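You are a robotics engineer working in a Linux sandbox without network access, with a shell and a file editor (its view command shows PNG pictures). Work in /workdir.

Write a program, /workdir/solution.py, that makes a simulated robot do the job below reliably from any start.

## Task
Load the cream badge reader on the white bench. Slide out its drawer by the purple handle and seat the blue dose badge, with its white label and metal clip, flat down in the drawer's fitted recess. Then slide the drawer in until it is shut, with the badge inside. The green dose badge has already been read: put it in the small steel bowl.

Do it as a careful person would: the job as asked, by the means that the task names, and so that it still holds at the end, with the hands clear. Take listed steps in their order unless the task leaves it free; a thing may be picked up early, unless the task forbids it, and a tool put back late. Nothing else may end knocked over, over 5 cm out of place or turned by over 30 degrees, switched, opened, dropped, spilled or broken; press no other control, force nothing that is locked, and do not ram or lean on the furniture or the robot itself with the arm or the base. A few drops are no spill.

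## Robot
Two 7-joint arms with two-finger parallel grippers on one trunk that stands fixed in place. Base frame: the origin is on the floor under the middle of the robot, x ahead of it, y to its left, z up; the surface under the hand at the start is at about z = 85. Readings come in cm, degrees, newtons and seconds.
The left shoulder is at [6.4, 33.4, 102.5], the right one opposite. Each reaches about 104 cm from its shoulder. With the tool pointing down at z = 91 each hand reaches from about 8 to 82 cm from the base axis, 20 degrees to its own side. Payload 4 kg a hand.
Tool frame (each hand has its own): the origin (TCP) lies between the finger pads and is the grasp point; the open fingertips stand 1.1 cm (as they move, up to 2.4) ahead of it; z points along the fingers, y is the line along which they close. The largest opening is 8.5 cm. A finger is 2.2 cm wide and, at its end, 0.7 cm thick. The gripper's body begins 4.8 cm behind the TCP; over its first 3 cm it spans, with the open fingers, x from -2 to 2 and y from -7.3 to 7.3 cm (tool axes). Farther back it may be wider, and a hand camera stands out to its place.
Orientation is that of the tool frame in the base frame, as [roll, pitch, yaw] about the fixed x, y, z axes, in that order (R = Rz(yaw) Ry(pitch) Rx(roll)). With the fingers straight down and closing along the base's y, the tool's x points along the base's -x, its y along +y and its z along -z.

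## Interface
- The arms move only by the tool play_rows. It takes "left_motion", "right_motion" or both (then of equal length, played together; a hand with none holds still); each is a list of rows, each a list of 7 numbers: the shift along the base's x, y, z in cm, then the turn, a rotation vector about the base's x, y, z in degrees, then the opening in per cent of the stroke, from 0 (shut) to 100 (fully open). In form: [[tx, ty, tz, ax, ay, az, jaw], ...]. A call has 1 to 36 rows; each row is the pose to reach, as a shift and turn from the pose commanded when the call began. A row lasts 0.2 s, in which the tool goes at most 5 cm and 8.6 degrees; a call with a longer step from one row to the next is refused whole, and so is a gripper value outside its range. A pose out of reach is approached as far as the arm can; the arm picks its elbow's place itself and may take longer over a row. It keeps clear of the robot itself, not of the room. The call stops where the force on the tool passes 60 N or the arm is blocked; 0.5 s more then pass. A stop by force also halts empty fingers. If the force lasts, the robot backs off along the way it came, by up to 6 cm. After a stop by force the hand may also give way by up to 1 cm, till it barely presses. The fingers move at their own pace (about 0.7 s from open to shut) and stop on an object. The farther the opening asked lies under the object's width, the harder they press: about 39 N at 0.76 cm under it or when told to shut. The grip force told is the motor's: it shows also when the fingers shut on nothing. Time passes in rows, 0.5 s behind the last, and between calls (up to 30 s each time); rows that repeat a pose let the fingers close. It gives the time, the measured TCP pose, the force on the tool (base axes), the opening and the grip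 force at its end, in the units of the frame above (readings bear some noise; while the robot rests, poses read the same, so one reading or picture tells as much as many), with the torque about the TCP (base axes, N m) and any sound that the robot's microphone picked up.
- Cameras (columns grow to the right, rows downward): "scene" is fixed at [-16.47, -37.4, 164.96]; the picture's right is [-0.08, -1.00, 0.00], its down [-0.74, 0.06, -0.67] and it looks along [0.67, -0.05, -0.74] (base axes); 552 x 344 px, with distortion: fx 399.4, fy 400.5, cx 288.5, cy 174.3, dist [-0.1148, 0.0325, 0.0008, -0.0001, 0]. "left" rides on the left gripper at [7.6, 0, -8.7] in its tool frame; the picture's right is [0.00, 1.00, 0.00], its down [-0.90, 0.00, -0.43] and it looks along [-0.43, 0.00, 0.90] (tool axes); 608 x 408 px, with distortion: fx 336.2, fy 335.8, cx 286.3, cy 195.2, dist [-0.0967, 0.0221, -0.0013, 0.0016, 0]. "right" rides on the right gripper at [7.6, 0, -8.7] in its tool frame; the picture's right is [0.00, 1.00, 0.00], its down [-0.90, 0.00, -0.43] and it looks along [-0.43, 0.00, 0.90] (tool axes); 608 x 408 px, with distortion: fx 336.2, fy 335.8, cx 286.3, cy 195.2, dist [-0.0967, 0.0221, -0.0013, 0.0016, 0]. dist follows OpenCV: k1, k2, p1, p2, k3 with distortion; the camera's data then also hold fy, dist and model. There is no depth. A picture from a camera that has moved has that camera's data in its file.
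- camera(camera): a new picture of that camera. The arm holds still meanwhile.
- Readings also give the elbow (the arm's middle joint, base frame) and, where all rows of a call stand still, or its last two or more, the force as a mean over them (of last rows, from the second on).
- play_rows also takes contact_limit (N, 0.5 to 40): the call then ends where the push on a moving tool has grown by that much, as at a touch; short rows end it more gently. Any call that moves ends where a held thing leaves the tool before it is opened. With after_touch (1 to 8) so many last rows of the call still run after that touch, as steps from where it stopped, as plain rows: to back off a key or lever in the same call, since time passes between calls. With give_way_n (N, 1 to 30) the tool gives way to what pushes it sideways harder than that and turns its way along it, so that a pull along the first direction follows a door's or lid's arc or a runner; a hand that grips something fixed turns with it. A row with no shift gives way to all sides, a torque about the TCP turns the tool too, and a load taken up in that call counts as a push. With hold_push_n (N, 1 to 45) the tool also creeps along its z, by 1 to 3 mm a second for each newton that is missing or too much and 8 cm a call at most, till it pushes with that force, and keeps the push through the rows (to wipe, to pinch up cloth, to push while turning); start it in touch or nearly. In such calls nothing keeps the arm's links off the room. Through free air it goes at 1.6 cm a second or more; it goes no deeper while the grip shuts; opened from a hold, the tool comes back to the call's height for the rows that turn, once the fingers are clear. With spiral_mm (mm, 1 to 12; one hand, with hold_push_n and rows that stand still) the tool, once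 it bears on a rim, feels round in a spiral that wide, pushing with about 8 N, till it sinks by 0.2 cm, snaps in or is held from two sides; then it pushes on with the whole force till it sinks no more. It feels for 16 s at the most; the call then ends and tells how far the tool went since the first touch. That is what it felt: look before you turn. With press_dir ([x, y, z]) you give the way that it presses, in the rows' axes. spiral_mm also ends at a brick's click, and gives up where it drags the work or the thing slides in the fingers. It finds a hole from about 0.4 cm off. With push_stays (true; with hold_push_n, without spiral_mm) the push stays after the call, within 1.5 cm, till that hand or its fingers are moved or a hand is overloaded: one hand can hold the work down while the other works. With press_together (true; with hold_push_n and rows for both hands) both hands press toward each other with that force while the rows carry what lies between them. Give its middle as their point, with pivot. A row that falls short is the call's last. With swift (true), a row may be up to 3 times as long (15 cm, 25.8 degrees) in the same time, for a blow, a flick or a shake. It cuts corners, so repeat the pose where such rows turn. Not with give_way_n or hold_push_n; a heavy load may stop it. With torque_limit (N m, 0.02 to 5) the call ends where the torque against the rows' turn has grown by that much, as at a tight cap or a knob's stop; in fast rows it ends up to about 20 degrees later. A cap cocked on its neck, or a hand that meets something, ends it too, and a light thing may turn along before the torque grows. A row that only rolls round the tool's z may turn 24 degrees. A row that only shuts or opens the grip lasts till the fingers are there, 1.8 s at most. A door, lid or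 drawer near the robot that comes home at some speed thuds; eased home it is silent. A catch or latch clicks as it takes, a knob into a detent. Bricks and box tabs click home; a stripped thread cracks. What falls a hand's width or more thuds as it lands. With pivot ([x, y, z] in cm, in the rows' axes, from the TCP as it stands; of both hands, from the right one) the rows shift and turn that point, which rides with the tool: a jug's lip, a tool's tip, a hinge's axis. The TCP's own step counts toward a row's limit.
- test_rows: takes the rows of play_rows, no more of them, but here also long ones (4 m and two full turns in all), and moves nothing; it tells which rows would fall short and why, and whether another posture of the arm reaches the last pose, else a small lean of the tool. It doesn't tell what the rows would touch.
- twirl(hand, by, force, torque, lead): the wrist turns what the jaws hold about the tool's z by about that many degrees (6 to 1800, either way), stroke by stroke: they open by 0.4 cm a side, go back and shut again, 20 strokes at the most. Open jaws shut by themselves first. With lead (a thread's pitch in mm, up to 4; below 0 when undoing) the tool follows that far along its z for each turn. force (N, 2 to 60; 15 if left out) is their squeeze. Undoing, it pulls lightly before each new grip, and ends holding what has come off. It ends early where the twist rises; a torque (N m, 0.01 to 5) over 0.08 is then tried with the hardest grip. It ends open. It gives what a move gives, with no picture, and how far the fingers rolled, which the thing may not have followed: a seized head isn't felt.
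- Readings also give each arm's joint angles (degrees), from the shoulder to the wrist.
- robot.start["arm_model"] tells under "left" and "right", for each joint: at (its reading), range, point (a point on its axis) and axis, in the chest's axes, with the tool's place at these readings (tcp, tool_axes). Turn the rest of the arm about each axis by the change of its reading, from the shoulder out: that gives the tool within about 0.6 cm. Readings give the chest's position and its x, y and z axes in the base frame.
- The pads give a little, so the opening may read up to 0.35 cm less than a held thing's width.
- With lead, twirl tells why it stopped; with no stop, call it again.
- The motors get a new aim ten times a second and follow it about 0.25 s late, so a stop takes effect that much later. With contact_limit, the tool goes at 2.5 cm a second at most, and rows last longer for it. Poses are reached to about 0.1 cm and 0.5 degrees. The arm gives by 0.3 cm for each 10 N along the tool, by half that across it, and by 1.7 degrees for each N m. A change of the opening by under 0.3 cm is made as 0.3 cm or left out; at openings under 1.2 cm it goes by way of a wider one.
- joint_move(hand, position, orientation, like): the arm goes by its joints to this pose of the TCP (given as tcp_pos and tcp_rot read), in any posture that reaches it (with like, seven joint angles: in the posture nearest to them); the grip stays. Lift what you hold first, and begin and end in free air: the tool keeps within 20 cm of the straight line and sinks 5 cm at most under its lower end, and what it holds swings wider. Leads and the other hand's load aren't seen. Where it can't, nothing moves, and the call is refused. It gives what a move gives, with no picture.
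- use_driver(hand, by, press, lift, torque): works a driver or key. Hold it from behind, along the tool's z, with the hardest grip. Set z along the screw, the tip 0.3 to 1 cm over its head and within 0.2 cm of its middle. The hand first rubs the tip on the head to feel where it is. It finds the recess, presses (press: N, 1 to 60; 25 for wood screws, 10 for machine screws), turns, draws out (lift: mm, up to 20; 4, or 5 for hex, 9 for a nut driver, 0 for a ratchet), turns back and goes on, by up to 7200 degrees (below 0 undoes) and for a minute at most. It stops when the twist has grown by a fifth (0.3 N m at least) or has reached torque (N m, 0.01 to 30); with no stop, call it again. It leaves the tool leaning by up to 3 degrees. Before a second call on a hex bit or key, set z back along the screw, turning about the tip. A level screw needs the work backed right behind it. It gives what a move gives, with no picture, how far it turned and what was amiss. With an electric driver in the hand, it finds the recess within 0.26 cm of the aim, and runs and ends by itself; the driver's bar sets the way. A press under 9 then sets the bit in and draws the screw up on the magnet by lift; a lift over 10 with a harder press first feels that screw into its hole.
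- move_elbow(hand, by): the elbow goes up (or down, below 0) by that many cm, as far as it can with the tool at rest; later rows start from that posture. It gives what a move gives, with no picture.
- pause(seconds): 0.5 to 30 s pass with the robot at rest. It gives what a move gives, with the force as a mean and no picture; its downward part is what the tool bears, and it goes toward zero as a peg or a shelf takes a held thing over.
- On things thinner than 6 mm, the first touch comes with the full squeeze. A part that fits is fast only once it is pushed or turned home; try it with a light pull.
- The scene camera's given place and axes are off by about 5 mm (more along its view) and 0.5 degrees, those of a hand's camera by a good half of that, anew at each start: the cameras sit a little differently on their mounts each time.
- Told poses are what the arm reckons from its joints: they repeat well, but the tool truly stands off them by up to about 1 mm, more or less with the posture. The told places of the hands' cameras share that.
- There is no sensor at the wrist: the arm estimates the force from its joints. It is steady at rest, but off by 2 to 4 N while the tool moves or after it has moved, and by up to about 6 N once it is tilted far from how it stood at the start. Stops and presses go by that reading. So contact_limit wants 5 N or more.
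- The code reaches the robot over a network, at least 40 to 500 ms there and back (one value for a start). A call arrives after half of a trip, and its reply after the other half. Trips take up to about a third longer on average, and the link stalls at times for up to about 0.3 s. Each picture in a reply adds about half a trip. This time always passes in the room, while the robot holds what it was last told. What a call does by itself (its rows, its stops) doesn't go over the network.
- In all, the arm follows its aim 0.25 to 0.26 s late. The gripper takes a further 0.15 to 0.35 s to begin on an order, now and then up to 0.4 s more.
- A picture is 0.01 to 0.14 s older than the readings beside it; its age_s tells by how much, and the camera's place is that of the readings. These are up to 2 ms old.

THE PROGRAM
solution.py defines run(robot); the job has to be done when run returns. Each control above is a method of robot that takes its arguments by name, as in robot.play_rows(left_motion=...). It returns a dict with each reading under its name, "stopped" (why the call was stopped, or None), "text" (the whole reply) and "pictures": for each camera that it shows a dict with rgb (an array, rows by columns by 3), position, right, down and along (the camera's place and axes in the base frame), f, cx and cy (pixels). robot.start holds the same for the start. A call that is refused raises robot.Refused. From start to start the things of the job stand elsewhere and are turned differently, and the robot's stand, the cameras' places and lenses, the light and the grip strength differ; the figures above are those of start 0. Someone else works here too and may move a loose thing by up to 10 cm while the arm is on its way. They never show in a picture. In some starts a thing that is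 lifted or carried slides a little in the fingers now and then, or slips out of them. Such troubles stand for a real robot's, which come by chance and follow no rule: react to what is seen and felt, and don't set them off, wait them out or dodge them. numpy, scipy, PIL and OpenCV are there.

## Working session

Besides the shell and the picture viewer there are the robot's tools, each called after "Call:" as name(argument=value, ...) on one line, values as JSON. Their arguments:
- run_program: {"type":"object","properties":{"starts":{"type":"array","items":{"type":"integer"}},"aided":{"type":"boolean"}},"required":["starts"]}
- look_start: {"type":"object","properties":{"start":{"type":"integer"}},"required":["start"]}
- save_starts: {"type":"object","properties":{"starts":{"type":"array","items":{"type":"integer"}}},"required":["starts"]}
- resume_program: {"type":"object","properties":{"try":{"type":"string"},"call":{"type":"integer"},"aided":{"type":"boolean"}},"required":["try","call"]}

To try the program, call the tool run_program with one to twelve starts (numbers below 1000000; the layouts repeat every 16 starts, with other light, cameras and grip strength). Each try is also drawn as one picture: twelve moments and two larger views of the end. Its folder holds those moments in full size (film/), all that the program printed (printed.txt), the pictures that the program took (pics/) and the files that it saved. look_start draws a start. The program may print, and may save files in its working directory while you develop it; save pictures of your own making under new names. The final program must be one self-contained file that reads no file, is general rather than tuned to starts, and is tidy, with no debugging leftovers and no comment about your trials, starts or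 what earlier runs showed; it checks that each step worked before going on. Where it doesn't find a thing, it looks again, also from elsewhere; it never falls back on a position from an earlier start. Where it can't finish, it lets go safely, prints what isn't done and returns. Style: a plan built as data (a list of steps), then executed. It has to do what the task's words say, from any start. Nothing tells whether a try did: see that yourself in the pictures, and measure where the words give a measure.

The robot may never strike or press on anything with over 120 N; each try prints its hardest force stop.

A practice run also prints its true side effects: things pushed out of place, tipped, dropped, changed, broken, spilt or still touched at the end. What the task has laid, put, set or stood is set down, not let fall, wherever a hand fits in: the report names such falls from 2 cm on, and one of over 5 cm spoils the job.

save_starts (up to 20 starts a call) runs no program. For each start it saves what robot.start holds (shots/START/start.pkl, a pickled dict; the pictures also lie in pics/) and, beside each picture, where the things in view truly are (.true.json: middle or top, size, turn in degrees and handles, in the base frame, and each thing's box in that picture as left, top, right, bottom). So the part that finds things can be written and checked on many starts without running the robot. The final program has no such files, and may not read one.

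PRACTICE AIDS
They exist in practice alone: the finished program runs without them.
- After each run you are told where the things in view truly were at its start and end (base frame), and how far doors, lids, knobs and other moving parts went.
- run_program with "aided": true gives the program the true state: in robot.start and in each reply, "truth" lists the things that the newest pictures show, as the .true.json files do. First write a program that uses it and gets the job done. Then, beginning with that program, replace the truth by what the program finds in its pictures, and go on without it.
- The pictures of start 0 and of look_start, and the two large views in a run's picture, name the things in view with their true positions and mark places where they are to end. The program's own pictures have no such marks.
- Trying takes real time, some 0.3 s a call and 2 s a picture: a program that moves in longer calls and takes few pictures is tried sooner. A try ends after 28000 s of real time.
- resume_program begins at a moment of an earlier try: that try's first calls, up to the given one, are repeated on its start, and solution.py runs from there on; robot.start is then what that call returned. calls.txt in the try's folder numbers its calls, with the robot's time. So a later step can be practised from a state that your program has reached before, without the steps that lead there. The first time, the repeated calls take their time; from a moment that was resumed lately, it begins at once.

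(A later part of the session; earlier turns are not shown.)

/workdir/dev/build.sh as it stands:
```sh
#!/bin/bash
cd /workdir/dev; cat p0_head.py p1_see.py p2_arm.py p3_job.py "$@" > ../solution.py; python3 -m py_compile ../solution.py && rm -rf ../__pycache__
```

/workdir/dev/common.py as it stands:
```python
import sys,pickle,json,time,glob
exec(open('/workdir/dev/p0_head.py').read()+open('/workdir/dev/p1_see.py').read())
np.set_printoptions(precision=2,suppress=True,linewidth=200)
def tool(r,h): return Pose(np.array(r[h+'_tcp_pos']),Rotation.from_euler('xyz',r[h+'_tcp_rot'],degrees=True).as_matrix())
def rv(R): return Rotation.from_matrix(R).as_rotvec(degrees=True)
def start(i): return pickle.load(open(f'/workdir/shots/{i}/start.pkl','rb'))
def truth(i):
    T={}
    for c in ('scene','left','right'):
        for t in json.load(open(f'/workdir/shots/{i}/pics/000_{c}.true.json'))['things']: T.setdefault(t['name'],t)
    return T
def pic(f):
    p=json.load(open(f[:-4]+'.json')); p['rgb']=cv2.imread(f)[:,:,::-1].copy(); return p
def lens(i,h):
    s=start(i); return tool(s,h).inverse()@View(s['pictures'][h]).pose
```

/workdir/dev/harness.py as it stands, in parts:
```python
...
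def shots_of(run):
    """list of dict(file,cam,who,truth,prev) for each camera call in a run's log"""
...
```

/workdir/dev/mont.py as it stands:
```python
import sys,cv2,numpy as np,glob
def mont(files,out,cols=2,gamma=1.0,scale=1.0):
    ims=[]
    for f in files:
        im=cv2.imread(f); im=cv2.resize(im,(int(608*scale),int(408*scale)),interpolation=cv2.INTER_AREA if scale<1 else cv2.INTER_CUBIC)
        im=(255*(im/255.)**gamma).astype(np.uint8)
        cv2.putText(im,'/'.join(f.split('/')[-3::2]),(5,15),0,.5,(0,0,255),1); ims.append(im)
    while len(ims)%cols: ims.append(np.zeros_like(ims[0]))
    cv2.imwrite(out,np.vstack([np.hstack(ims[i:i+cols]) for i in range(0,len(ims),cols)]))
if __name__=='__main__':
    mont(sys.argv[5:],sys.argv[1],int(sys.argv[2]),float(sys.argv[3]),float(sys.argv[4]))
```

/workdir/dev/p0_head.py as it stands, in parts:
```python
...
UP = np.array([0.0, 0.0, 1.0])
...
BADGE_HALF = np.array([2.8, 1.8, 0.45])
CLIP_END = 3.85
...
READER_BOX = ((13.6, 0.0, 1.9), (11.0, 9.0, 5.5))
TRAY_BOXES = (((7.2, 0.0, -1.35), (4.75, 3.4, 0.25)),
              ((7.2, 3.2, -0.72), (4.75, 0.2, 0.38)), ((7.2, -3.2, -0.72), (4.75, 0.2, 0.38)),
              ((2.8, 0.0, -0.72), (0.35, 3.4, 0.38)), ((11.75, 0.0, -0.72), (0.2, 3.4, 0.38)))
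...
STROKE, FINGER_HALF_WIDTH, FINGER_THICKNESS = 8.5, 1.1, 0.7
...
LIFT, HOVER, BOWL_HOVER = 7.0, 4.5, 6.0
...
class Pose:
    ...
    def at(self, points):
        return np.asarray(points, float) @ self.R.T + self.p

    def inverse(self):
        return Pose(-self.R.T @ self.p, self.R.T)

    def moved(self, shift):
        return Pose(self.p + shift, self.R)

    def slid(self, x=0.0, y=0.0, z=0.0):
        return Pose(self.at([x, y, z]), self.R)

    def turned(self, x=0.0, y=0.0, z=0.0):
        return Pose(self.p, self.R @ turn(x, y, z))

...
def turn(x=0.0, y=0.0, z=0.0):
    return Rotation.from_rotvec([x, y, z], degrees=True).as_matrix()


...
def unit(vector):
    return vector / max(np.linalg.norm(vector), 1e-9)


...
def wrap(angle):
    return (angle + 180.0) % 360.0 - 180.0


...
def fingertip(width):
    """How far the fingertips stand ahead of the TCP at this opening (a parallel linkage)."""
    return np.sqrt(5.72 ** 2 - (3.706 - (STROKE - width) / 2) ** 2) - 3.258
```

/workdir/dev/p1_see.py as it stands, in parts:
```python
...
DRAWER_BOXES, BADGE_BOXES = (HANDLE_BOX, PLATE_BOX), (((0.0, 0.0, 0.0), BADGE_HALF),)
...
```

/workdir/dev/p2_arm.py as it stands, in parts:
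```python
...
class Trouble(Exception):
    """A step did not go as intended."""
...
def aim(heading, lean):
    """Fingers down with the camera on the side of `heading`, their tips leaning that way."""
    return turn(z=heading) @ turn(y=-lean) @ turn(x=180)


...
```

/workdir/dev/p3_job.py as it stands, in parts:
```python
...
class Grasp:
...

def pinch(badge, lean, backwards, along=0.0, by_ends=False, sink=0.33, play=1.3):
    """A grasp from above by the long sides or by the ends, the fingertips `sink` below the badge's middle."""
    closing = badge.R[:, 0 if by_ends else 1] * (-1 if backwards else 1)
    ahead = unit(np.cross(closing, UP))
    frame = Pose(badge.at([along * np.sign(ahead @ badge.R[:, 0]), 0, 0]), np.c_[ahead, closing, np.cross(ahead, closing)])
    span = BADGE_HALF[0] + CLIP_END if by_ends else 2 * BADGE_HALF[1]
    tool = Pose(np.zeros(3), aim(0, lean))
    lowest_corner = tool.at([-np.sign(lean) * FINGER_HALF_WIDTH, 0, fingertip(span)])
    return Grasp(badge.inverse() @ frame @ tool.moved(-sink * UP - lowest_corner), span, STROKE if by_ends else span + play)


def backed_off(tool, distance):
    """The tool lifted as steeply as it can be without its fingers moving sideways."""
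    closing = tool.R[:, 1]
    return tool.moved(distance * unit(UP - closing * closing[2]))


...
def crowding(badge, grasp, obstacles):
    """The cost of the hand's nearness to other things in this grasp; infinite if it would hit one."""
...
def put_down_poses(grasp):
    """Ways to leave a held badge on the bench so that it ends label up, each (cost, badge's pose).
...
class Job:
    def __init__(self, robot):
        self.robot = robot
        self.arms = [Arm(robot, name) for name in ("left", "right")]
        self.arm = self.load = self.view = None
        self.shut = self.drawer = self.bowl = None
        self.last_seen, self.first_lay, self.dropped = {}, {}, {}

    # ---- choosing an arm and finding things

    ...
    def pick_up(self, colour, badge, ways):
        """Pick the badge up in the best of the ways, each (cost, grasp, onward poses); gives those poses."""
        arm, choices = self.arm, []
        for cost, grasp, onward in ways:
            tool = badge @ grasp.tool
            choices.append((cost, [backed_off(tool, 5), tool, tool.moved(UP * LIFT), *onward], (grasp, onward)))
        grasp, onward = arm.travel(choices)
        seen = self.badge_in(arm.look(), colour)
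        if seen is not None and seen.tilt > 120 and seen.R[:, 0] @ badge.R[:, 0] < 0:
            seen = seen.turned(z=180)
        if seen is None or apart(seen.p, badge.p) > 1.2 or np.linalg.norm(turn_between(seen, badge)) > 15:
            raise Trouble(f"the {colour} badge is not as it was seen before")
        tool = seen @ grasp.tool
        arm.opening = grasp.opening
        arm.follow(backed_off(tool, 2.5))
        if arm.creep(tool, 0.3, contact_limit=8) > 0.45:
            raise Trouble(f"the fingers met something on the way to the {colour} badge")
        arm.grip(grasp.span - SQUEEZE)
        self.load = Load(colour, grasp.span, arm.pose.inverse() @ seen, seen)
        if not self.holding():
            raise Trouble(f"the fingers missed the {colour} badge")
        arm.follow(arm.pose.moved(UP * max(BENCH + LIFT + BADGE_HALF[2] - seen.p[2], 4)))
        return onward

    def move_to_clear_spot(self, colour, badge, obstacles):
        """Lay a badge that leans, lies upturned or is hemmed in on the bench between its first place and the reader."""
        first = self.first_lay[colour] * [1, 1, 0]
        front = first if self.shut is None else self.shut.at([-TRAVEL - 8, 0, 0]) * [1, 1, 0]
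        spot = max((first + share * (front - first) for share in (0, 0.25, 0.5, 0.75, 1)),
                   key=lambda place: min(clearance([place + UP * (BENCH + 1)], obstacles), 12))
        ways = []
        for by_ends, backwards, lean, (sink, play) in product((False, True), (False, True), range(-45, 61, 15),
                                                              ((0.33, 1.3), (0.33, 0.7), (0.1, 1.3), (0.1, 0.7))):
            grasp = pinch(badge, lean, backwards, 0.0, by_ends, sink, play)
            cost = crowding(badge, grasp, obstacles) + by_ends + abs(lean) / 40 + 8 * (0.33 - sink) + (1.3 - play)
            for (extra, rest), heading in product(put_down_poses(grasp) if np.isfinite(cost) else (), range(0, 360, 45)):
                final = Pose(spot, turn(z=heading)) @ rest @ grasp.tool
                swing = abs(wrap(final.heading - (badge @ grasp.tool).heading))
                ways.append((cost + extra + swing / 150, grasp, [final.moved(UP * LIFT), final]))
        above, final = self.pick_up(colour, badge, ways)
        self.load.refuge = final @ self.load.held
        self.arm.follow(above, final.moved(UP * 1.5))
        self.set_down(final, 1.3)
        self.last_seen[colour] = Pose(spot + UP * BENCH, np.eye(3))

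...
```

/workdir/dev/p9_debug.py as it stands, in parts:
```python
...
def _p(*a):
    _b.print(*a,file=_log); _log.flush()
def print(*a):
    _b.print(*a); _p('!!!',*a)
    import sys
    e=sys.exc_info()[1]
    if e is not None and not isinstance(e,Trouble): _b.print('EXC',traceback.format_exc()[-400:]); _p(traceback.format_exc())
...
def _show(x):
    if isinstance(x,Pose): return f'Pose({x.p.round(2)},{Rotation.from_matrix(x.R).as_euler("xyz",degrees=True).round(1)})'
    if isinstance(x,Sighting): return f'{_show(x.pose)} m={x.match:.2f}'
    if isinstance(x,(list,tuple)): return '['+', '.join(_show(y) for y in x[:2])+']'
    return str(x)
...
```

View /tmp/m.png

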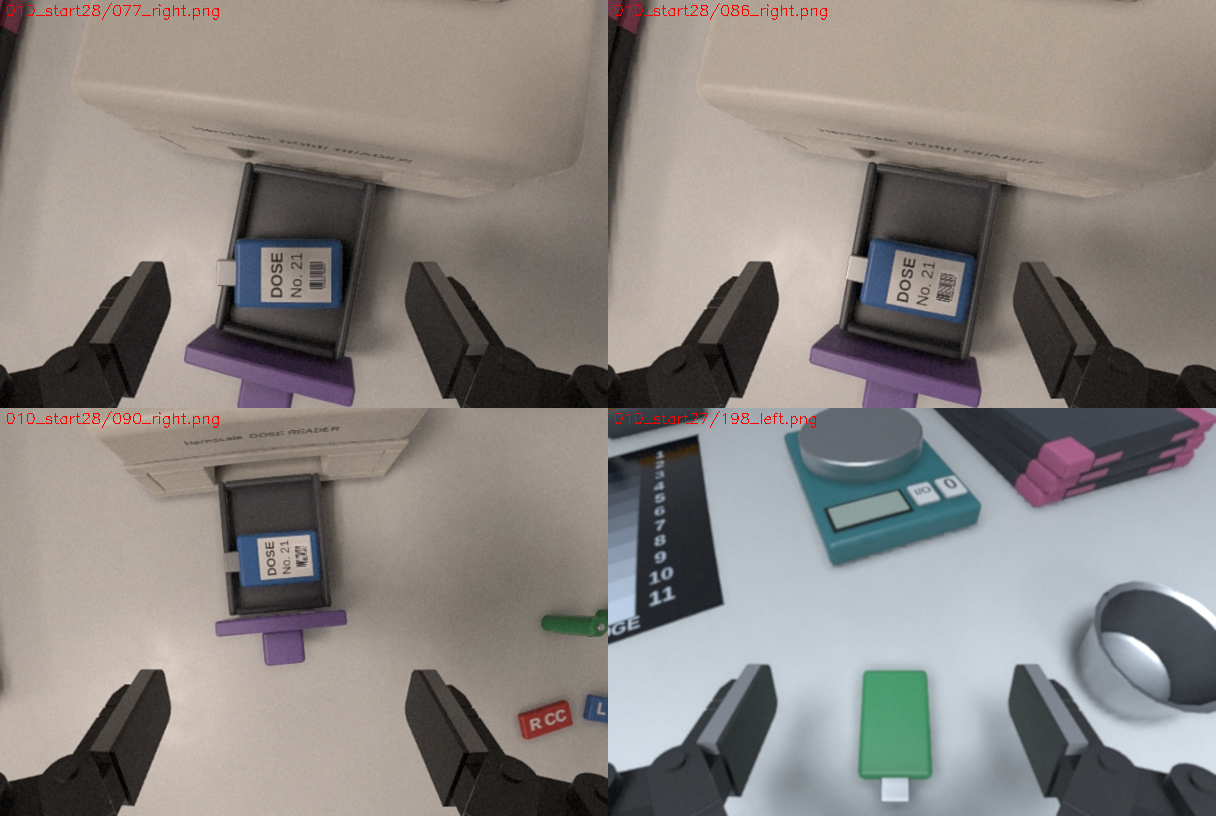

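```bash
cd /workdir/dev && python3 - <<'EOF'
s=open('p3_job.py').read()
old=s[s.index("def pinch("):s.index("def backed_off(")]
s=s.replace(old,'''def pinch(badge, lean, backwards, along=0.0, by_ends=False, sink=0.33, play=1.3, roll=0):
    """A grasp from above by the long sides or by the ends, the fingertips `sink` below the badge's middle."""
    closing = badge.R[:, 0 if by_ends else 1] * (-1 if backwards else 1)
    ahead = unit(np.cross(closing, UP))
    span = BADGE_HALF[0] + CLIP_END if by_ends else 2 * BADGE_HALF[1]
    middle = CLIP_END - span / 2 if by_ends else along * np.sign(ahead @ badge.R[:, 0])
    frame = Pose(badge.at([middle, 0, 0]), np.c_[ahead, closing, np.cross(ahead, closing)]).turned(x=roll)
    tool = Pose(np.zeros(3), aim(0, lean))
    lowest_corner = tool.at([-np.sign(lean) * FINGER_HALF_WIDTH, 0, fingertip(span)])
    return Grasp(badge.inverse() @ frame @ tool.moved(-sink * UP - lowest_corner), span, STROKE if by_ends else span + play)


''')
open('p3_job.py','w').write(s)
EOF
cat > t_awk.py <<'EOF'
from common import *
exec(open('p2_arm.py').read()+open('p3_job.py').read())
shut=Pose(np.array([83.8,-32.4,88.6]),turn(z=5)); drawer=shut.slid(x=-9.76)
obs=[(shut,*READER_BOX)]+[(drawer,*b) for b in DRAWER_BOXES+TRAY_BOXES]
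for badge in (Pose(np.array([80.76,-32.59,88.54]),Rotation.from_euler('xyz',[-1.4,-9.5,105.3],degrees=True).as_matrix()),Pose(np.array([80.5,-32.9,88.25]),Rotation.from_euler('xyz',[0,-7,95.3],degrees=True).as_matrix())):
    print(drawer.inverse().at(badge.p))
    for by,roll in product((False,True),(0,15,-15)):
        c=[(round(crowding(badge,pinch(badge,l,b,0,by,s,p,roll),obs),1),l,b,s,p) for l in range(-45,61,15) for b in (0,1) for s,p in ((0.33, 1.3), (0.33, 0.7), (0.1, 1.3), (0.1, 0.7))]
        print(by,roll,sorted(c)[:3])
EOF
grep measure_drawer ../runs/010_start28/log.txt | head -3; python3 t_awk.py
```

```text
      measure_drawer -> True Pose([ 83.98 -32.41  88.6 ],[0.  0.  4.6])
      measure_drawer -> True Pose([ 74.21 -33.23  88.6 ],[0.  0.  4.6])
      measure_drawer -> True Pose([ 74.15 -33.22  88.6 ],[0.  0.  4.7])
[ 6.72  0.08 -0.06]
False 0 [(np.float64(4.3), -45, 0, 0.1, 0.7), (np.float64(4.3), -45, 0, 0.1, 1.3), (np.float64(4.3), 45, 1, 0.1, 0.7)]
False 15 [(np.float64(3.1), 0, 1, 0.1, 0.7), (np.float64(3.6), 15, 1, 0.1, 0.7), (np.float64(3.8), -15, 1, 0.1, 0.7)]
False -15 [(np.float64(3.1), 0, 0, 0.1, 0.7), (np.float64(3.6), -15, 0, 0.1, 0.7), (np.float64(3.8), 15, 0, 0.1, 0.7)]
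True 0 [(np.float64(4.5), -45, 1, 0.1, 0.7), (np.float64(4.5), -45, 1, 0.1, 1.3), (np.float64(4.5), -30, 1, 0.1, 0.7)]
True 15 [(np.float64(2.3), -30, 1, 0.1, 0.7), (np.float64(2.3), -30, 1, 0.1, 1.3), (np.float64(2.3), -15, 1, 0.1, 0.7)]
True -15 [(np.float64(2.3), 15, 0, 0.1, 0.7), (np.float64(2.3), 15, 0, 0.1, 1.3), (np.float64(2.3), 30, 0, 0.1, 0.7)]
[ 6.43 -0.21 -0.35]
False 0 [(inf, -45, 0, 0.1, 0.7), (inf, -45, 0, 0.1, 1.3), (inf, -45, 0, 0.33, 0.7)]
False 15 [(np.float64(4.0), 0, 1, 0.1, 0.7), (np.float64(4.3), -15, 1, 0.1, 0.7), (np.float64(4.3), 15, 1, 0.1, 0.7)]
False -15 [(np.float64(4.0), 0, 0, 0.1, 0.7), (np.float64(4.3), -15, 0, 0.1, 0.7), (np.float64(4.3), 15, 0, 0.1, 0.7)]
True 0 [(inf, -45, 0, 0.1, 0.7), (inf, -45, 0, 0.1, 1.3), (inf, -45, 0, 0.33, 0.7)]
True 15 [(np.float64(3.2), -45, 1, 0.1, 0.7), (np.float64(3.2), -45, 1, 0.1, 1.3), (np.float64(3.2), -30, 1, 0.1, 0.7)]
True -15 [(np.float64(3.2), 15, 0, 0.1, 0.7), (np.float64(3.2), 15, 0, 0.1, 1.3), (np.float64(3.2), 30, 0, 0.1, 0.7)]
```

```bash
cd /workdir/dev && python3 - <<'EOF'
s=open('p3_job.py').read()
old=s[s.index("        ways = []\n        for by_ends"):s.index("        above, final = self.pick_up(colour, badge, ways)")]
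s=s.replace(old,'''        ways = []
        for cost, grasp in all_pinches(badge):
            cost += crowding(badge, grasp, obstacles)
            cost += 3 * sum(abs(grasp.tool.R[:, 1] @ other.tool.R[:, 1]) > 0.99 for other in self.failed_grasps)
            for (extra, rest), heading in product(put_down_poses(grasp) if np.isfinite(cost) else (), range(0, 360, 45)):
                final = Pose(spot, turn(z=heading)) @ rest @ grasp.tool
                swing = abs(wrap(final.heading - (badge @ grasp.tool).heading))
                ways.append((cost + extra + swing / 150, grasp, [final.moved(UP * LIFT), final]))
''')
s=s.replace('''def backed_off(tool, distance):''','''def all_pinches(badge):
    """Every grasp worth trying on a badge that lies awkwardly, each (cost, grasp)."""
    for by_ends, backwards, lean, sink, play, roll in product((False, True), (False, True), range(-45, 61, 15),
                                                              (0.33, 0.1), (1.3, 0.7), (0, -13, 13)):
        if play > 1 or not by_ends:
            cost = by_ends + abs(lean) / 40 + 8 * (0.33 - sink) + (1.3 - play) + abs(roll) / 8
            yield cost, pinch(badge, lean, backwards, 0.0, by_ends, sink, play, roll)


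def backed_off(tool, distance):''')
s=s.replace('''        self.last_seen, self.first_lay, self.dropped = {}, {}, {}
''','''        self.last_seen, self.first_lay, self.dropped = {}, {}, {}
        self.failed_grasps = []
''')
s=s.replace('''        tool = seen @ grasp.tool
        arm.opening = grasp.opening
''','''        tool = seen @ grasp.tool
        self.failed_grasps.append(grasp)
        arm.opening = grasp.opening
''')
s=s.replace('''            raise Trouble(f"the fingers missed the {colour} badge")
''','''            raise Trouble(f"the fingers missed the {colour} badge")
        self.failed_grasps.clear()
''')
open('p3_job.py','w').write(s)
EOF
cat > p8_fault2.py <<'EOF'


# ---- dev only: wrong beliefs, to exercise the searching
_rng=[None]
_sv=Job.survey
def _survey(self):
    _sv(self)
    _rng[0]=np.random.default_rng(int(np.asarray(self.robot.start['pictures']['scene']['rgb']).sum()))
    self.blind=['drawer','blue','green','bowl'][int(_rng[0].integers(4))]
    self.last_seen.pop(self.blind,None); print('FAULT blind',self.blind)
    _job[0]=self
_job=[None]
Job.survey=_survey
_lp=likely_places
def likely_places(name,views):
    if _job[0] is not None and name==_job[0].blind and not hasattr(views[0],'tool'): return []
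    r=_lp(name,views); _p('      likely',name,_show(r)); return r
_fb=Job.find_bowl
def _find_bowl(self):
    _fb(self)
    if not hasattr(self,'fooled'):
        self.fooled=turn(z=_rng[0].uniform(0,360))@[_rng[0].uniform(2,10),0,0]
        self.bowl=self.bowl+self.fooled; self.last_seen['bowl']=self.last_seen['bowl'].moved(self.fooled)
        print('FAULT bowl',self.fooled.round(1))
Job.find_bowl=_find_bowl
EOF
./build.sh p9_debug.py p8_fault2.py
```

```text
(no output)
```

Call:
run_program(starts=[30,31,32,33,34,37], aided=true)

```text
start 30: the program ran to its end; ended at 198 s after 94 calls; force stops 0; side effects: none; picture: runs/011_start30/film.png
truly, at the start (base frame, cm): badge reader drawer middle [87.9, -43.9, 88.0], slid to 0.0 (shut 0.0, open 10.0); blue dose badge middle [60.5, -39.3, 85.4], turned -130.0 degrees; badge reader bay top [90.5, -44.1, 87.5], turned -95.0 degrees; green dose badge middle [49.5, -23.5, 85.4], turned 17.0 degrees; steel gallipot middle [52.5, 11.6, 87.2], turned 41.0 degrees; gauge zero key middle [76.0, 9.8, 87.4], slid to -0.0 (shut 0.0, open 0.3); gauge power key middle [76.2, 12.1, 87.4], slid to -0.0 (shut 0.0, open 0.3); force gauge middle [82.1, 13.8, 87.0], turned -95.0 degrees; third plate cassette middle [85.7, -7.6, 88.7], turned -91.0 degrees; right top view marker middle [70.6, -57.1, 85.3], turned -85.0 degrees; second plate cassette middle [85.7, -7.6, 87.2], turned -93.0 degrees; first plate cassette middle [85.7, -7.6, 85.7], turned -95.0 degrees
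truly, at the end (base frame, cm): badge reader drawer middle [87.9, -43.9, 88.0], slid to 0.0 (shut 0.0, open 10.0); green dose badge middle [52.4, 11.8, 88.1], turned 41.0 degrees; steel gallipot middle [52.9, 11.2, 87.2], turned 41.0 degrees; thin aluminium filter middle [62.7, 56.5, 85.3], turned -5.0 degrees
truly, parts that move: badge reader drawer slides from 0 (shut) to 100 (open) mm: 0 at the start, 0 to 97.9 on the way, 0 at the end; gauge zero key slides from 0 (shut) to 3 (open) mm: -0 at the start, -0 to -0 on the way, -0 at the end; gauge power key slides from 0 (shut) to 3 (open) mm: -0 at the start, -0 to -0 on the way, -0 at the end; badge clear key slides from 0 (shut) to 3 (open) mm: -0 at the start, -0 to -0 on the way, -0 at the end; badge read key slides from 0 (shut) to 3 (open) mm: -0 at the start, -0 to -0 on the way, -0 at the end
FAULT blind blue
FAULT bowl [ 1.5 -2.7  0. ]
All done.

start 31: the program ran to its end; ended at 203 s after 94 calls; force stops 0; side effects: none; picture: runs/011_start31/film.png
truly, at the start (base frame, cm): badge reader drawer middle [88.8, -34.1, 88.0], slid to 0.0 (shut 0.0, open 10.0); blue dose badge middle [60.8, -22.8, 85.4], turned -82.0 degrees; badge reader bay top [91.4, -34.1, 87.5], turned -92.0 degrees; green dose badge middle [50.8, -18.7, 85.4], turned 38.0 degrees; steel gallipot middle [54.0, -4.0, 87.2], turned -60.0 degrees
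truly, at the end (base frame, cm): badge reader drawer middle [88.8, -34.1, 88.0], slid to 0.0 (shut 0.0, open 10.0); blue dose badge middle [91.4, -34.2, 87.9], turned -92.0 degrees; green dose badge middle [57.5, -7.0, 87.9], turned 35.0 degrees; steel gallipot middle [53.6, -3.3, 87.2], turned -60.0 degrees
truly, parts that move: badge reader drawer slides from 0 (shut) to 100 (open) mm: 0 at the start, 0 to 98.2 on the way, 0 at the end; gauge zero key slides from 0 (shut) to 3 (open) mm: -0 at the start, -0 to -0 on the way, -0 at the end; gauge power key slides from 0 (shut) to 3 (open) mm: -0 at the start, -0 to -0 on the way, -0 at the end; badge read key slides from 0 (shut) to 3 (open) mm: -0 at the start, -0 to -0 on the way, -0 at the end; badge clear key slides from 0 (shut) to 3 (open) mm: -0 at the start, -0 to -0 on the way, -0 at the end; badge drawer slides from 0 (shut) to 540 (open) mm: 0 at the start, 0 to 0 on the way, 0 at the end
FAULT blind bowl
FAULT bowl [ 5.3 -3.1  0. ]
All done.

start 32: the program ran to its end; ended at 480 s after 290 calls; force stops 0; side effects: none; picture: runs/011_start32/film.png
truly, at the start (base frame, cm): badge reader drawer middle [51.2, -86.6, 88.0], slid to 0.0 (shut 0.0, open 10.0); blue dose badge middle [41.4, -58.5, 85.4], turned -154.0 degrees; badge reader bay top [53.1, -88.4, 87.5], turned -132.0 degrees; green dose badge middle [38.6, -48.5, 85.4], turned -167.0 degrees; steel gallipot middle [27.3, -57.2, 87.2], turned 27.0 degrees; third plate cassette middle [71.7, -56.6, 88.7], turned -128.0 degrees; second plate cassette middle [71.7, -56.6, 87.2], turned -130.0 degrees; first plate cassette middle [71.7, -56.6, 85.7], turned -132.0 degrees; badge read key middle [56.4, -86.7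, 96.4], slid to -0.0 (shut 0.0, open 0.3)
truly, at the end (base frame, cm): badge reader drawer middle [43.9, -80.0, 88.0], slid to 9.82 (shut 0.0, open 10.0); blue dose badge middle [41.5, -58.8, 85.4], turned -154.0 degrees; badge reader bay top [45.9, -81.8, 87.5], turned -132.0 degrees; green dose badge middle [38.6, -48.5, 85.4], turned -167.0 degrees; steel gallipot middle [27.3, -57.2, 87.2], turned 27.0 degrees
truly, parts that move: badge reader drawer slides from 0 (shut) to 100 (open) mm: 0 at the start, 0 to 98.2 on the way, 98.2 at the end; badge read key slides from 0 (shut) to 3 (open) mm: -0 at the start, -0 to -0 on the way, -0 at the end; badge clear key slides from 0 (shut) to 3 (open) mm: -0 at the start, -0 to -0 on the way, -0 at the end; badge drawer slides from 0 (shut) to 540 (open) mm: 0 at the start, 0 to 0 on the way, 0 at the end; gauge zero key slides from 0 (shut) to 3 (open) mm: -0 at the start, -0 to -0 on the way, -0 at the end; gauge power key slides from 0 (shut) to 3 (open) mm: -0 at the start, -0 to -0 on the way, -0 at the end
FAULT blind bowl
seat the blue badge: stopped in row 5 (right hand): the held thing left the tool; the commanded pose is now the measured one
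seat the blue badge: the right arm fell short
seat the blue badge: the right arm fell short
seat the blue badge: the right arm fell short
seat the blue badge: the right arm fell short
seat the blue badge: the right arm fell short
seat the blue badge: the right arm fell short
seat the blue badge: the right arm fell short
FAULT bowl [ 3.2 -0.5  0. ]
put the green badge in the bowl: the right arm fell short
put the green badge in the bowl: the right arm fell short
put the green badge in the bowl: the right arm fell short
put the green badge in the bowl: the right arm fell short
put the green badge in the bowl: the right arm fell short
put the green badge in the bowl: the right arm fell short
put the green badge in the bowl: the right arm fell short
put the green badge in the bowl: the right arm fell short
Not done: seat the blue badge; slide the drawer in; put the green badge in the bowl

start 33: the program ran to its end; ended at 182 s after 94 calls; force stops 0; side effects: none; picture: runs/011_start33/film.png
truly, at the start (base frame, cm): badge reader drawer middle [39.9, -90.1, 88.0], slid to 0.0 (shut 0.0, open 10.0); blue dose badge middle [22.6, -60.9, 85.4], turned -67.0 degrees; green dose badge middle [19.3, -51.4, 85.4], turned -68.0 degrees; steel gallipot middle [53.0, -38.2, 87.2], turned 120.0 degrees
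truly, at the end (base frame, cm): badge reader drawer middle [39.9, -90.1, 88.0], slid to 0.0 (shut 0.0, open 10.0); green dose badge middle [52.8, -41.9, 87.7], turned -4.0 degrees; steel gallipot middle [53.4, -36.4, 87.2], turned 117.0 degrees; gauge zero key middle [68.8, -43.3, 87.4], slid to -0.0 (shut 0.0, open 0.3); third plate cassette middle [63.6, -62.5, 88.7], turned -135.0 degrees
truly, parts that move: badge reader drawer slides from 0 (shut) to 100 (open) mm: 0 at the start, 0 to 98 on the way, 0 at the end; badge read key slides from 0 (shut) to 3 (open) mm: -0 at the start, -0 to -0 on the way, -0 at the end; badge clear key slides from 0 (shut) to 3 (open) mm: -0 at the start, -0 to -0 on the way, -0 at the end; badge drawer slides from 0 (shut) to 540 (open) mm: 0 at the start, 0 to 0 on the way, 0 at the end; gauge zero key slides from 0 (shut) to 3 (open) mm: -0 at the start, -0 to -0 on the way, -0 at the end; gauge power key slides from 0 (shut) to 3 (open) mm: -0 at the start, -0 to -0 on the way, -0 at the end
FAULT blind bowl
FAULT bowl [ 1.1 -4.5  0. ]
All done.

start 34: the program ran to its end; ended at 283 s after 139 calls; force stops 0; side effects: none; picture: runs/011_start34/film.png
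truly, at the start (base frame, cm): badge reader drawer middle [93.5, -24.7, 88.0], slid to 0.0 (shut 0.0, open 10.0); blue dose badge middle [64.3, -18.1, 85.4], turned -14.0 degrees; green dose badge middle [60.3, 0.9, 85.4], turned 141.0 degrees; steel gallipot middle [53.6, 32.2, 87.2], turned -113.0 degrees; gauge zero key middle [73.7, 26.7, 87.4], slid to -0.0 (shut 0.0, open 0.3); gauge power key middle [73.5, 29.0, 87.4], slid to -0.0 (shut 0.0, open 0.3)
truly, at the end (base frame, cm): badge reader drawer middle [93.5, -24.7, 88.0], slid to 0.0 (shut 0.0, open 10.0); green dose badge middle [53.6, 32.5, 87.8], turned -178.0 degrees; steel gallipot middle [53.6, 32.3, 87.2], turned -114.0 degrees; purple lap shield middle [19.2, -80.6, 126.6], its own corners [[35.0, -78.7, 109.9], [4.5, -80.1, 109.1], [4.3, -82.0, 110.1], [33.4, -80.6, 109.3]], 6% lying open
truly, parts that move: badge reader drawer slides from 0 (shut) to 100 (open) mm: 0 at the start, 0 to 97.8 on the way, 0 at the end; gauge zero key slides from 0 (shut) to 3 (open) mm: -0 at the start, -0 to -0 on the way, -0 at the end; gauge power key slides from 0 (shut) to 3 (open) mm: -0 at the start, -0 to -0 on the way, -0 at the end; badge read key slides from 0 (shut) to 3 (open) mm: -0 at the start, -0 to -0 on the way, -0 at the end; badge clear key slides from 0 (shut) to 3 (open) mm: -0 at the start, -0 to -0 on the way, -0 at the end; badge drawer slides from 0 (shut) to 540 (open) mm: 0 at the start, 0 to 0 on the way, 0 at the end
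FAULT blind green
FAULT bowl [-3.   6.7  0. ]
put the green badge in the bowl: stopped in row 6 (left hand): the held thing left the tool; the commanded pose is now the measured one
put the green badge in the bowl: the bowl is no longer where it was
All done.

start 37: the program ran to its end; ended at 136 s after 77 calls; force stops 0; side effects: none; picture: runs/011_start37/film.png
truly, at the start (base frame, cm): badge reader drawer middle [95.3, 46.6, 88.0], slid to 0.0 (shut 0.0, open 10.0); blue dose badge middle [69.2, 21.2, 85.4], turned -74.0 degrees; green dose badge middle [50.0, 28.7, 85.4], turned 102.0 degrees; steel gallipot middle [39.0, 56.0, 87.2], turned -176.0 degrees; gauge zero key middle [44.1, 66.7, 87.4], slid to -0.0 (shut 0.0, open 0.3); gauge power key middle [42.3, 68.2, 87.4], slid to -0.0 (shut 0.0, open 0.3); third plate cassette middle [63.9, 65.0, 88.7], turned -34.0 degrees; force gauge middle [44.2, 74.0, 87.0], turned -38.0 degrees; second plate cassette middle [63.9, 65.0, 87.2], turned -36.0 degrees; first plate cassette middle [63.9, 65.0, 85.7], turned -38.0 degrees
truly, at the end (base frame, cm): badge reader drawer middle [95.3, 46.6, 88.0], slid to 0.0 (shut 0.0, open 10.0); blue dose badge middle [69.2, 21.2, 85.4], turned -74.0 degrees; green dose badge middle [40.6, 49.0, 85.4], turned 113.0 degrees; steel gallipot middle [39.0, 56.0, 87.2], turned -176.0 degrees; gauge zero key middle [44.1, 66.7, 87.4], slid to -0.0 (shut 0.0, open 0.3); gauge power key middle [42.3, 68.2, 87.4], slid to -0.0 (shut 0.0, open 0.3); force gauge middle [44.2, 74.0, 87.0], turned -38.0 degrees
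truly, parts that move: badge reader drawer slides from 0 (shut) to 100 (open) mm: 0 at the start, 0 to 0 on the way, 0 at the end; gauge zero key slides from 0 (shut) to 3 (open) mm: -0 at the start, -0 to -0 on the way, -0 at the end; gauge power key slides from 0 (shut) to 3 (open) mm: -0 at the start, -0 to -0 on the way, -0 at the end
FAULT blind drawer
find the drawer: not found: drawer
find the drawer: not found: drawer
FAULT bowl [ 1.7 -7.7  0. ]
Not done: find the drawer; slide the drawer out; seat the blue badge; slide the drawer in
```

```bash
cd /workdir/dev; ls ../runs/011_start32 ../runs/010_start28 | head -20; for r in ../runs/011*; do echo $r; grep "rim ->" $r/log.txt; done; n=$(grep -n "left the tool" ../runs/011_start32/log.txt | head -1 | cut -d: -f1); sed -n "$((n-6)),$((n+26))p" ../runs/011_start32/log.txt | grep -v camera | sed -e 's/, /,/g; s/  */ /g; s/F \[[^]]*\]//' | cut -c1-230
```

```text
../runs/010_start28:
calls.txt
film
film.png
log.txt
pics
printed.txt
solution.py

../runs/011_start32:
calls.txt
film
film.png
log.txt
pics
printed.txt
solution.py
../runs/011_start30
      rim -> Pose([52.85 11.26 89.4 ],[0. 0. 0.]) m=0.72
      rim -> Pose([52.85 11.34 89.4 ],[0. 0. 0.]) m=1.00
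../runs/011_start31
      rim -> Pose([57.6  -6.86 89.4 ],[0. 0. 0.]) m=0.69
      rim -> Pose([58.9  -5.77 89.4 ],[0. 0. 0.]) m=0.62
../runs/011_start32
../runs/011_start33
      rim -> Pose([ 52.86 -41.77  89.4 ],[0. 0. 0.]) m=0.69
      rim -> Pose([ 51.47 -40.56  89.4 ],[0. 0. 0.]) m=0.66
../runs/011_start34
      rim -> Pose([48.45 38.93 89.4 ],[0. 0. 0.]) m=0.31
      rim -> Pose([53.59 32.04 89.4 ],[0. 0. 0.]) m=0.88
      rim -> Pose([53.55 32.3  89.4 ],[0. 0. 0.]) m=1.00
../runs/011_start37
      rim -> Pose([41.38 49.41 89.4 ],[0. 0. 0.]) m=0.47
      rim -> Pose([39.88 49.97 89.4 ],[0. 0. 0.]) m=0.72
27 r take/pick_up t 53.4 [41.03,-57.95,92.68] [-179.9,-25.0,-63.9]  w 8.53 0.0 q [-50,17,-32,120,48,35,-81] elbow [13.1,-42.69,142.79] 
 badge_in -> Pose([ 41.12 -58.27 85.45],[ 0. 0. -64.])
29 r take/pick_up t 55.4 [40.94,-57.96,90.12] [180.0,-24.9,-63.8]  w 4.91 0.0 q [-48,20,-30,123,56,32,-89] elbow [14.9,-44.01,142.11] 
30 r pick_up/creep t 58.1 [41.0,-58.07,87.71] [-180.0,-25.0,-63.8]  w 4.91 0.0 q [-45,22,-25,125,63,29,-97] elbow [17.0,-44.81,141.3] 
31 r pick_up/grip t 60.4 [41.01,-58.08,87.75] [-180.0,-25.0,-64.4]  w 3.59 17.3 q [-44,23,-25,124,63,29,-97] elbow [17.0,-44.81,141.3] 
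32 r take/pick_up t 61.9 [41.05,-58.05,94.22] [-179.9,-24.9,-64.4]  w 2.91 0.1 q [-52,15,-33,119,44,37,-77] elbow [12.21,-42.1,143.08] stopped in row 5 (right hand): the held thing left the tool; the commanded pose is now the meas
!!! seat the blue badge: stopped in row 5 (right hand): the held thing left the tool; the commanded pose is now the measured one
33 r release/grip t 63.5 [41.03,-58.05,94.25] [-179.9,-24.9,-64.4]  w 4.11 0.1 q [-52,15,-33,119,44,37,-77] elbow [12.09,-42.0,143.1] 
34 r release/creep t 66.0 [41.03,-58.01,99.21] [-179.9,-24.9,-64.4]  w 4.11 0.0 q [-56,10,-36,113,34,43,-65] elbow [9.48,-39.51,143.92] 
35 r release/grip t 67.8 [41.02,-58.01,99.18] [-179.9,-24.9,-64.4]  w 8.53 0.0 q [-56,10,-36,113,34,43,-65] elbow [9.48,-39.51,143.92] 
37 r is_seated/look_at t 70.5 [38.55,-75.3,101.07] [-179.8,-39.9,-42.8]  w 8.53 0.2 q [-97,18,-49,113,24,15,-9] elbow [3.41,-45.79,142.51] 
38 r is_seated/look_at t 72.1 [38.61,-75.2,98.25] [179.7,-40.2,-42.4]  w 8.53 0.1 q [-90,19,-40,116,27,9,-12] elbow [5.3,-46.69,142.3] 
 is_seated -> False
 is_out -> True
41 r inspect/look_at t 74.0 [38.55,-75.22,101.03] [179.7,-40.2,-42.4]  w 8.53 0.0 q [-97,18,-48,114,24,14,-9] elbow [3.69,-45.51,142.62] 
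42 r inspect/look_at t 77.4 [35.25,-53.92,100.95] [180.0,-25.1,-35.8]  w 8.53 0.0 q [-151,9,-120,124,16,36,-15] elbow [-0.59,-34.92,143.99] 
 badge_in -> Pose([ 41.07 -58.33 85.45],[ 0. 0. -64.4])
 search -> Pose([ 41.07 -58.33 85.45],[ 0. 0. -64.4])
45 r take/pick_up t 80.8 [41.0,-58.02,100.96] [-179.9,-24.8,-64.0]  w 8.53 0.0 q [-154,-13,-115,111,-1,40,-27] elbow [14.81,-27.21,143.2] 
46 r take/pick_up t 82.8 [40.86,-58.14,92.68] [-179.8,-24.9,-64.5]  w 8.53 0.1 q [-165,-21,-124,120,-14,25,-17] elbow [21.01,-27.51,141.42] 
 badge_in -> Pose([ 41.09 -58.33 85.45],[ 0. 0. -64.])
48 r take/pick_up t 84.9 [40.96,-58.03,90.18] [179.7,-25.2,-63.9]  w 4.91 0.0 q [-168,-24,-128,123,-17,20,-14] elbow [22.89,-28.01,140.69] 
49 r pick_up/creep t 87.5 [41.0,-58.12,87.69] [179.9,-24.8,-64.0]  w 4.91 0.1 q [-174,-26,-134,124,-21,15,-11] elbow [24.68,-29.49,140.09] 
50 r pick_up/grip t 89.6 [41.0,-58.12,87.71] [179.9,-24.8,-64.0]  w 3.59 17.1 q [-174,-26,-134,124,-21,15,-11] elbow [24.61,-29.51,140.11] 
51 r take/pick_up t 91.4 [41.03,-58.05,94.77] [179.9,-24.8,-64.0]  w 3.59 16.3 q [-162,-19,-121,118,-10,29,-19] elbow [19.51,-26.98,141.91] 
52 r attempt/seat_blue t 94.1 [36.54,-68.24,94.75] [-179.9,-25.3,-48.4]  w 3.59 16.7 q [-175,-42,-88,116,-70,59,66] elbow [34.81,-29.49,132.89] 
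!!! seat the blue badge: the right arm fell short
53 r let_go/put_back t 95.7 [36.52,-68.15,97.98] [-179.8,-25.2,-48.4]  w 3.59 16.9 q [-173,-40,-84,113,-64,62,62] elbow [33.6,-28.5,133.98] 
54 r let_go/put_back t 97.9 [40.98,-58.17,94.7] [180.0,-24.7,-63.9]  w 3.59 16.7 q [-150,-54,-76,118,-65,62,31] elbow [35.71,-15.3,126.5] 
```

```bash
cd /workdir/dev && python3 - <<'EOF'
from common import *
import re,ast
s=start(0); print(s['arm_model']['right']['range'], s['arm_model']['left']['range'])
for f in sorted(glob.glob('/workdir/runs/00[789]*/log.txt')+glob.glob('/workdir/runs/01*/log.txt')):
    Q=[];jm=0
    for l in open(f):
        m=re.match(r'\d+ ([lr]) (\S+) .* q (\[.*?\]) elbow (\[.*?\])',l)
        if m and 'park' not in m[2]: Q.append(ast.literal_eval(m[3])+ast.literal_eval(m[4])); jm+='unwind' in m[2]
    Q=np.array(Q); print(f.split('/')[-2][:13],np.abs(Q[:,:7]).max(0).astype(int),int(Q[:,9].min()),jm,end=' | ')
    if int(f.split('start')[1].split('/')[0])%2: print()
EOF
grep -B1 "fell short" ../runs/011_start32/log.txt | grep -v "!!!\|^--" | sed -e 's/, /,/g; s/  */ /g; s/F \[[^]]*\]//' | cut -c1-170 | awk 'NR%3==0'
```

```text
[[-175.0, 175.0], [-126.0, 126.0], [-175.0, 175.0], [2.0, 145.0], [-175.0, 175.0], [-117.0, 117.0], [-175.0, 175.0]] [[-175.0, 175.0], [-126.0, 126.0], [-175.0, 175.0], [2.0, 145.0], [-175.0, 175.0], [-117.0, 117.0], [-175.0, 175.0]]
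007_start1 [ 92  33  28 124  82  93 169] 137 0 | 
007_start2 [175  84 150 114  95  89 113] 107 0 | 007_start3 [143  70 134 132  64  92 102] 116 0 | 
007_start4 [175  73 155 103  56  89  74] 114 3 | 007_start5 [ 65  77  65 138  66 102 111] 110 0 | 
007_start6 [ 79  56  45 135  37  90 105] 125 0 | 008_start10 [ 67  54  38 134  42  97  77] 126 1 | 008_start11 [ 76  54  35 106  45  99 107] 126 1 | 
008_start12 [ 49  50  42 123  30 102 149] 129 0 | 008_start13 [ 50  37  48 135  86  90 163] 135 0 | 
008_start14 [ 59  48  36 123  55  93 151] 130 1 | 008_start15 [ 43  50  51 120  60  96 144] 129 0 | 
008_start4 [ 69  68  35 106  21  95  99] 117 1 | 008_start8 [ 80  54  53 118  23  96  81] 127 0 | 008_start9 [ 66  55  67 135  90  93 123] 125 1 | 
009_start16 [104  56  63 126  61  99 130] 125 0 | 009_start17 [ 72  36  58 126 114  88 161] 135 0 | 
009_start18 [ 63  62  56 114  62  92 120] 121 0 | 009_start19 [148  67 138 132  60  95  99] 118 0 | 
009_start20 [ 67  68  28 105  20  94 101] 117 1 | 009_start21 [ 53  74  39 137 117 103 147] 113 0 | 
009_start22 [ 79  56  44 135  37  88 102] 125 0 | 009_start23 [ 76  55  39 118  22  93  80] 125 1 | 
009_start8 [ 80  54  53 112  23  97  81] 126 0 | 009_start9 [ 80  60  38 140  41 103  85] 122 1 | 
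010_start24 [169  64 152 132 133 100 153] 120 0 | 010_start25 [ 87  56  30 140  33  93 100] 125 1 | 
010_start26 [ 76  58  51 134  47 105  79] 124 1 | 010_start27 [ 78  75  94 133 151 104 134] 113 3 | 
010_start28 [ 52  60  46 124  63 104 152] 123 1 | 010_start29 [152  69 111 136  43  87  78] 116 0 | 
011_start30 [ 51  58  41 122  51  95 148] 124 0 | 011_start31 [ 55  50  34 119  48  94 134] 129 1 | 
011_start32 [175  64 134 125  85 104 147] 119 0 | 011_start33 [ 90  34  28 125  85  91 167] 137 0 | 
011_start34 [ 62  75  83 117  52  93 107] 113 0 | 011_start37 [ 70  37  57 139  48  94  75] 135 0 | 
106 r attempt/seat_blue t 180.9 [36.53,-68.19,94.76] [-180.0,-25.4,-48.0]  w 3.59 17.0 q [-175,-42,-89,116,-69,59,66] elbow [34.5,-29.49,133.31] 
187 r attempt/seat_blue t 311.5 [36.57,-68.12,94.73] [-179.8,-24.9,-48.3]  w 3.59 17.2 q [-175,-45,-86,116,-71,62,67] elbow [36.01,-29.49,131.8] 
252 r take/pick_up t 407.5 [37.55,-48.84,101.79] [179.7,-30.2,46.2]  w 8.53 0.1 q [-175,-34,-88,109,-53,99,144] elbow [30.0,-29.91,136.9] 
270 r take/pick_up t 441.2 [37.52,-48.88,101.75] [179.7,-30.1,46.2]  w 8.53 0.0 q [-175,-36,-86,109,-54,101,146] elbow [31.3,-29.8,136.01] 
288 r take/pick_up t 475.0 [37.5,-48.89,101.83] [179.5,-30.5,46.1]  w 8.53 0.1 q [-175,-36,-86,109,-54,101,146] elbow [31.08,-29.92,136.12] 
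```

```bash
cd /workdir/dev && python3 - <<'EOF'
from harness import *
F=[]
for r in ('011_start31','011_start33','011_start34'):
    S=shots_of(r); F+=[s['file'] for s in S if 'bowl_green/in_hand' in s['who'] or 'is_in_bowl' in s['who']][-2:]
os.system('python3 mont.py /tmp/m.png 2 0.8 0.9 '+' '.join(F))
EOF
```

```text
(no output)
```

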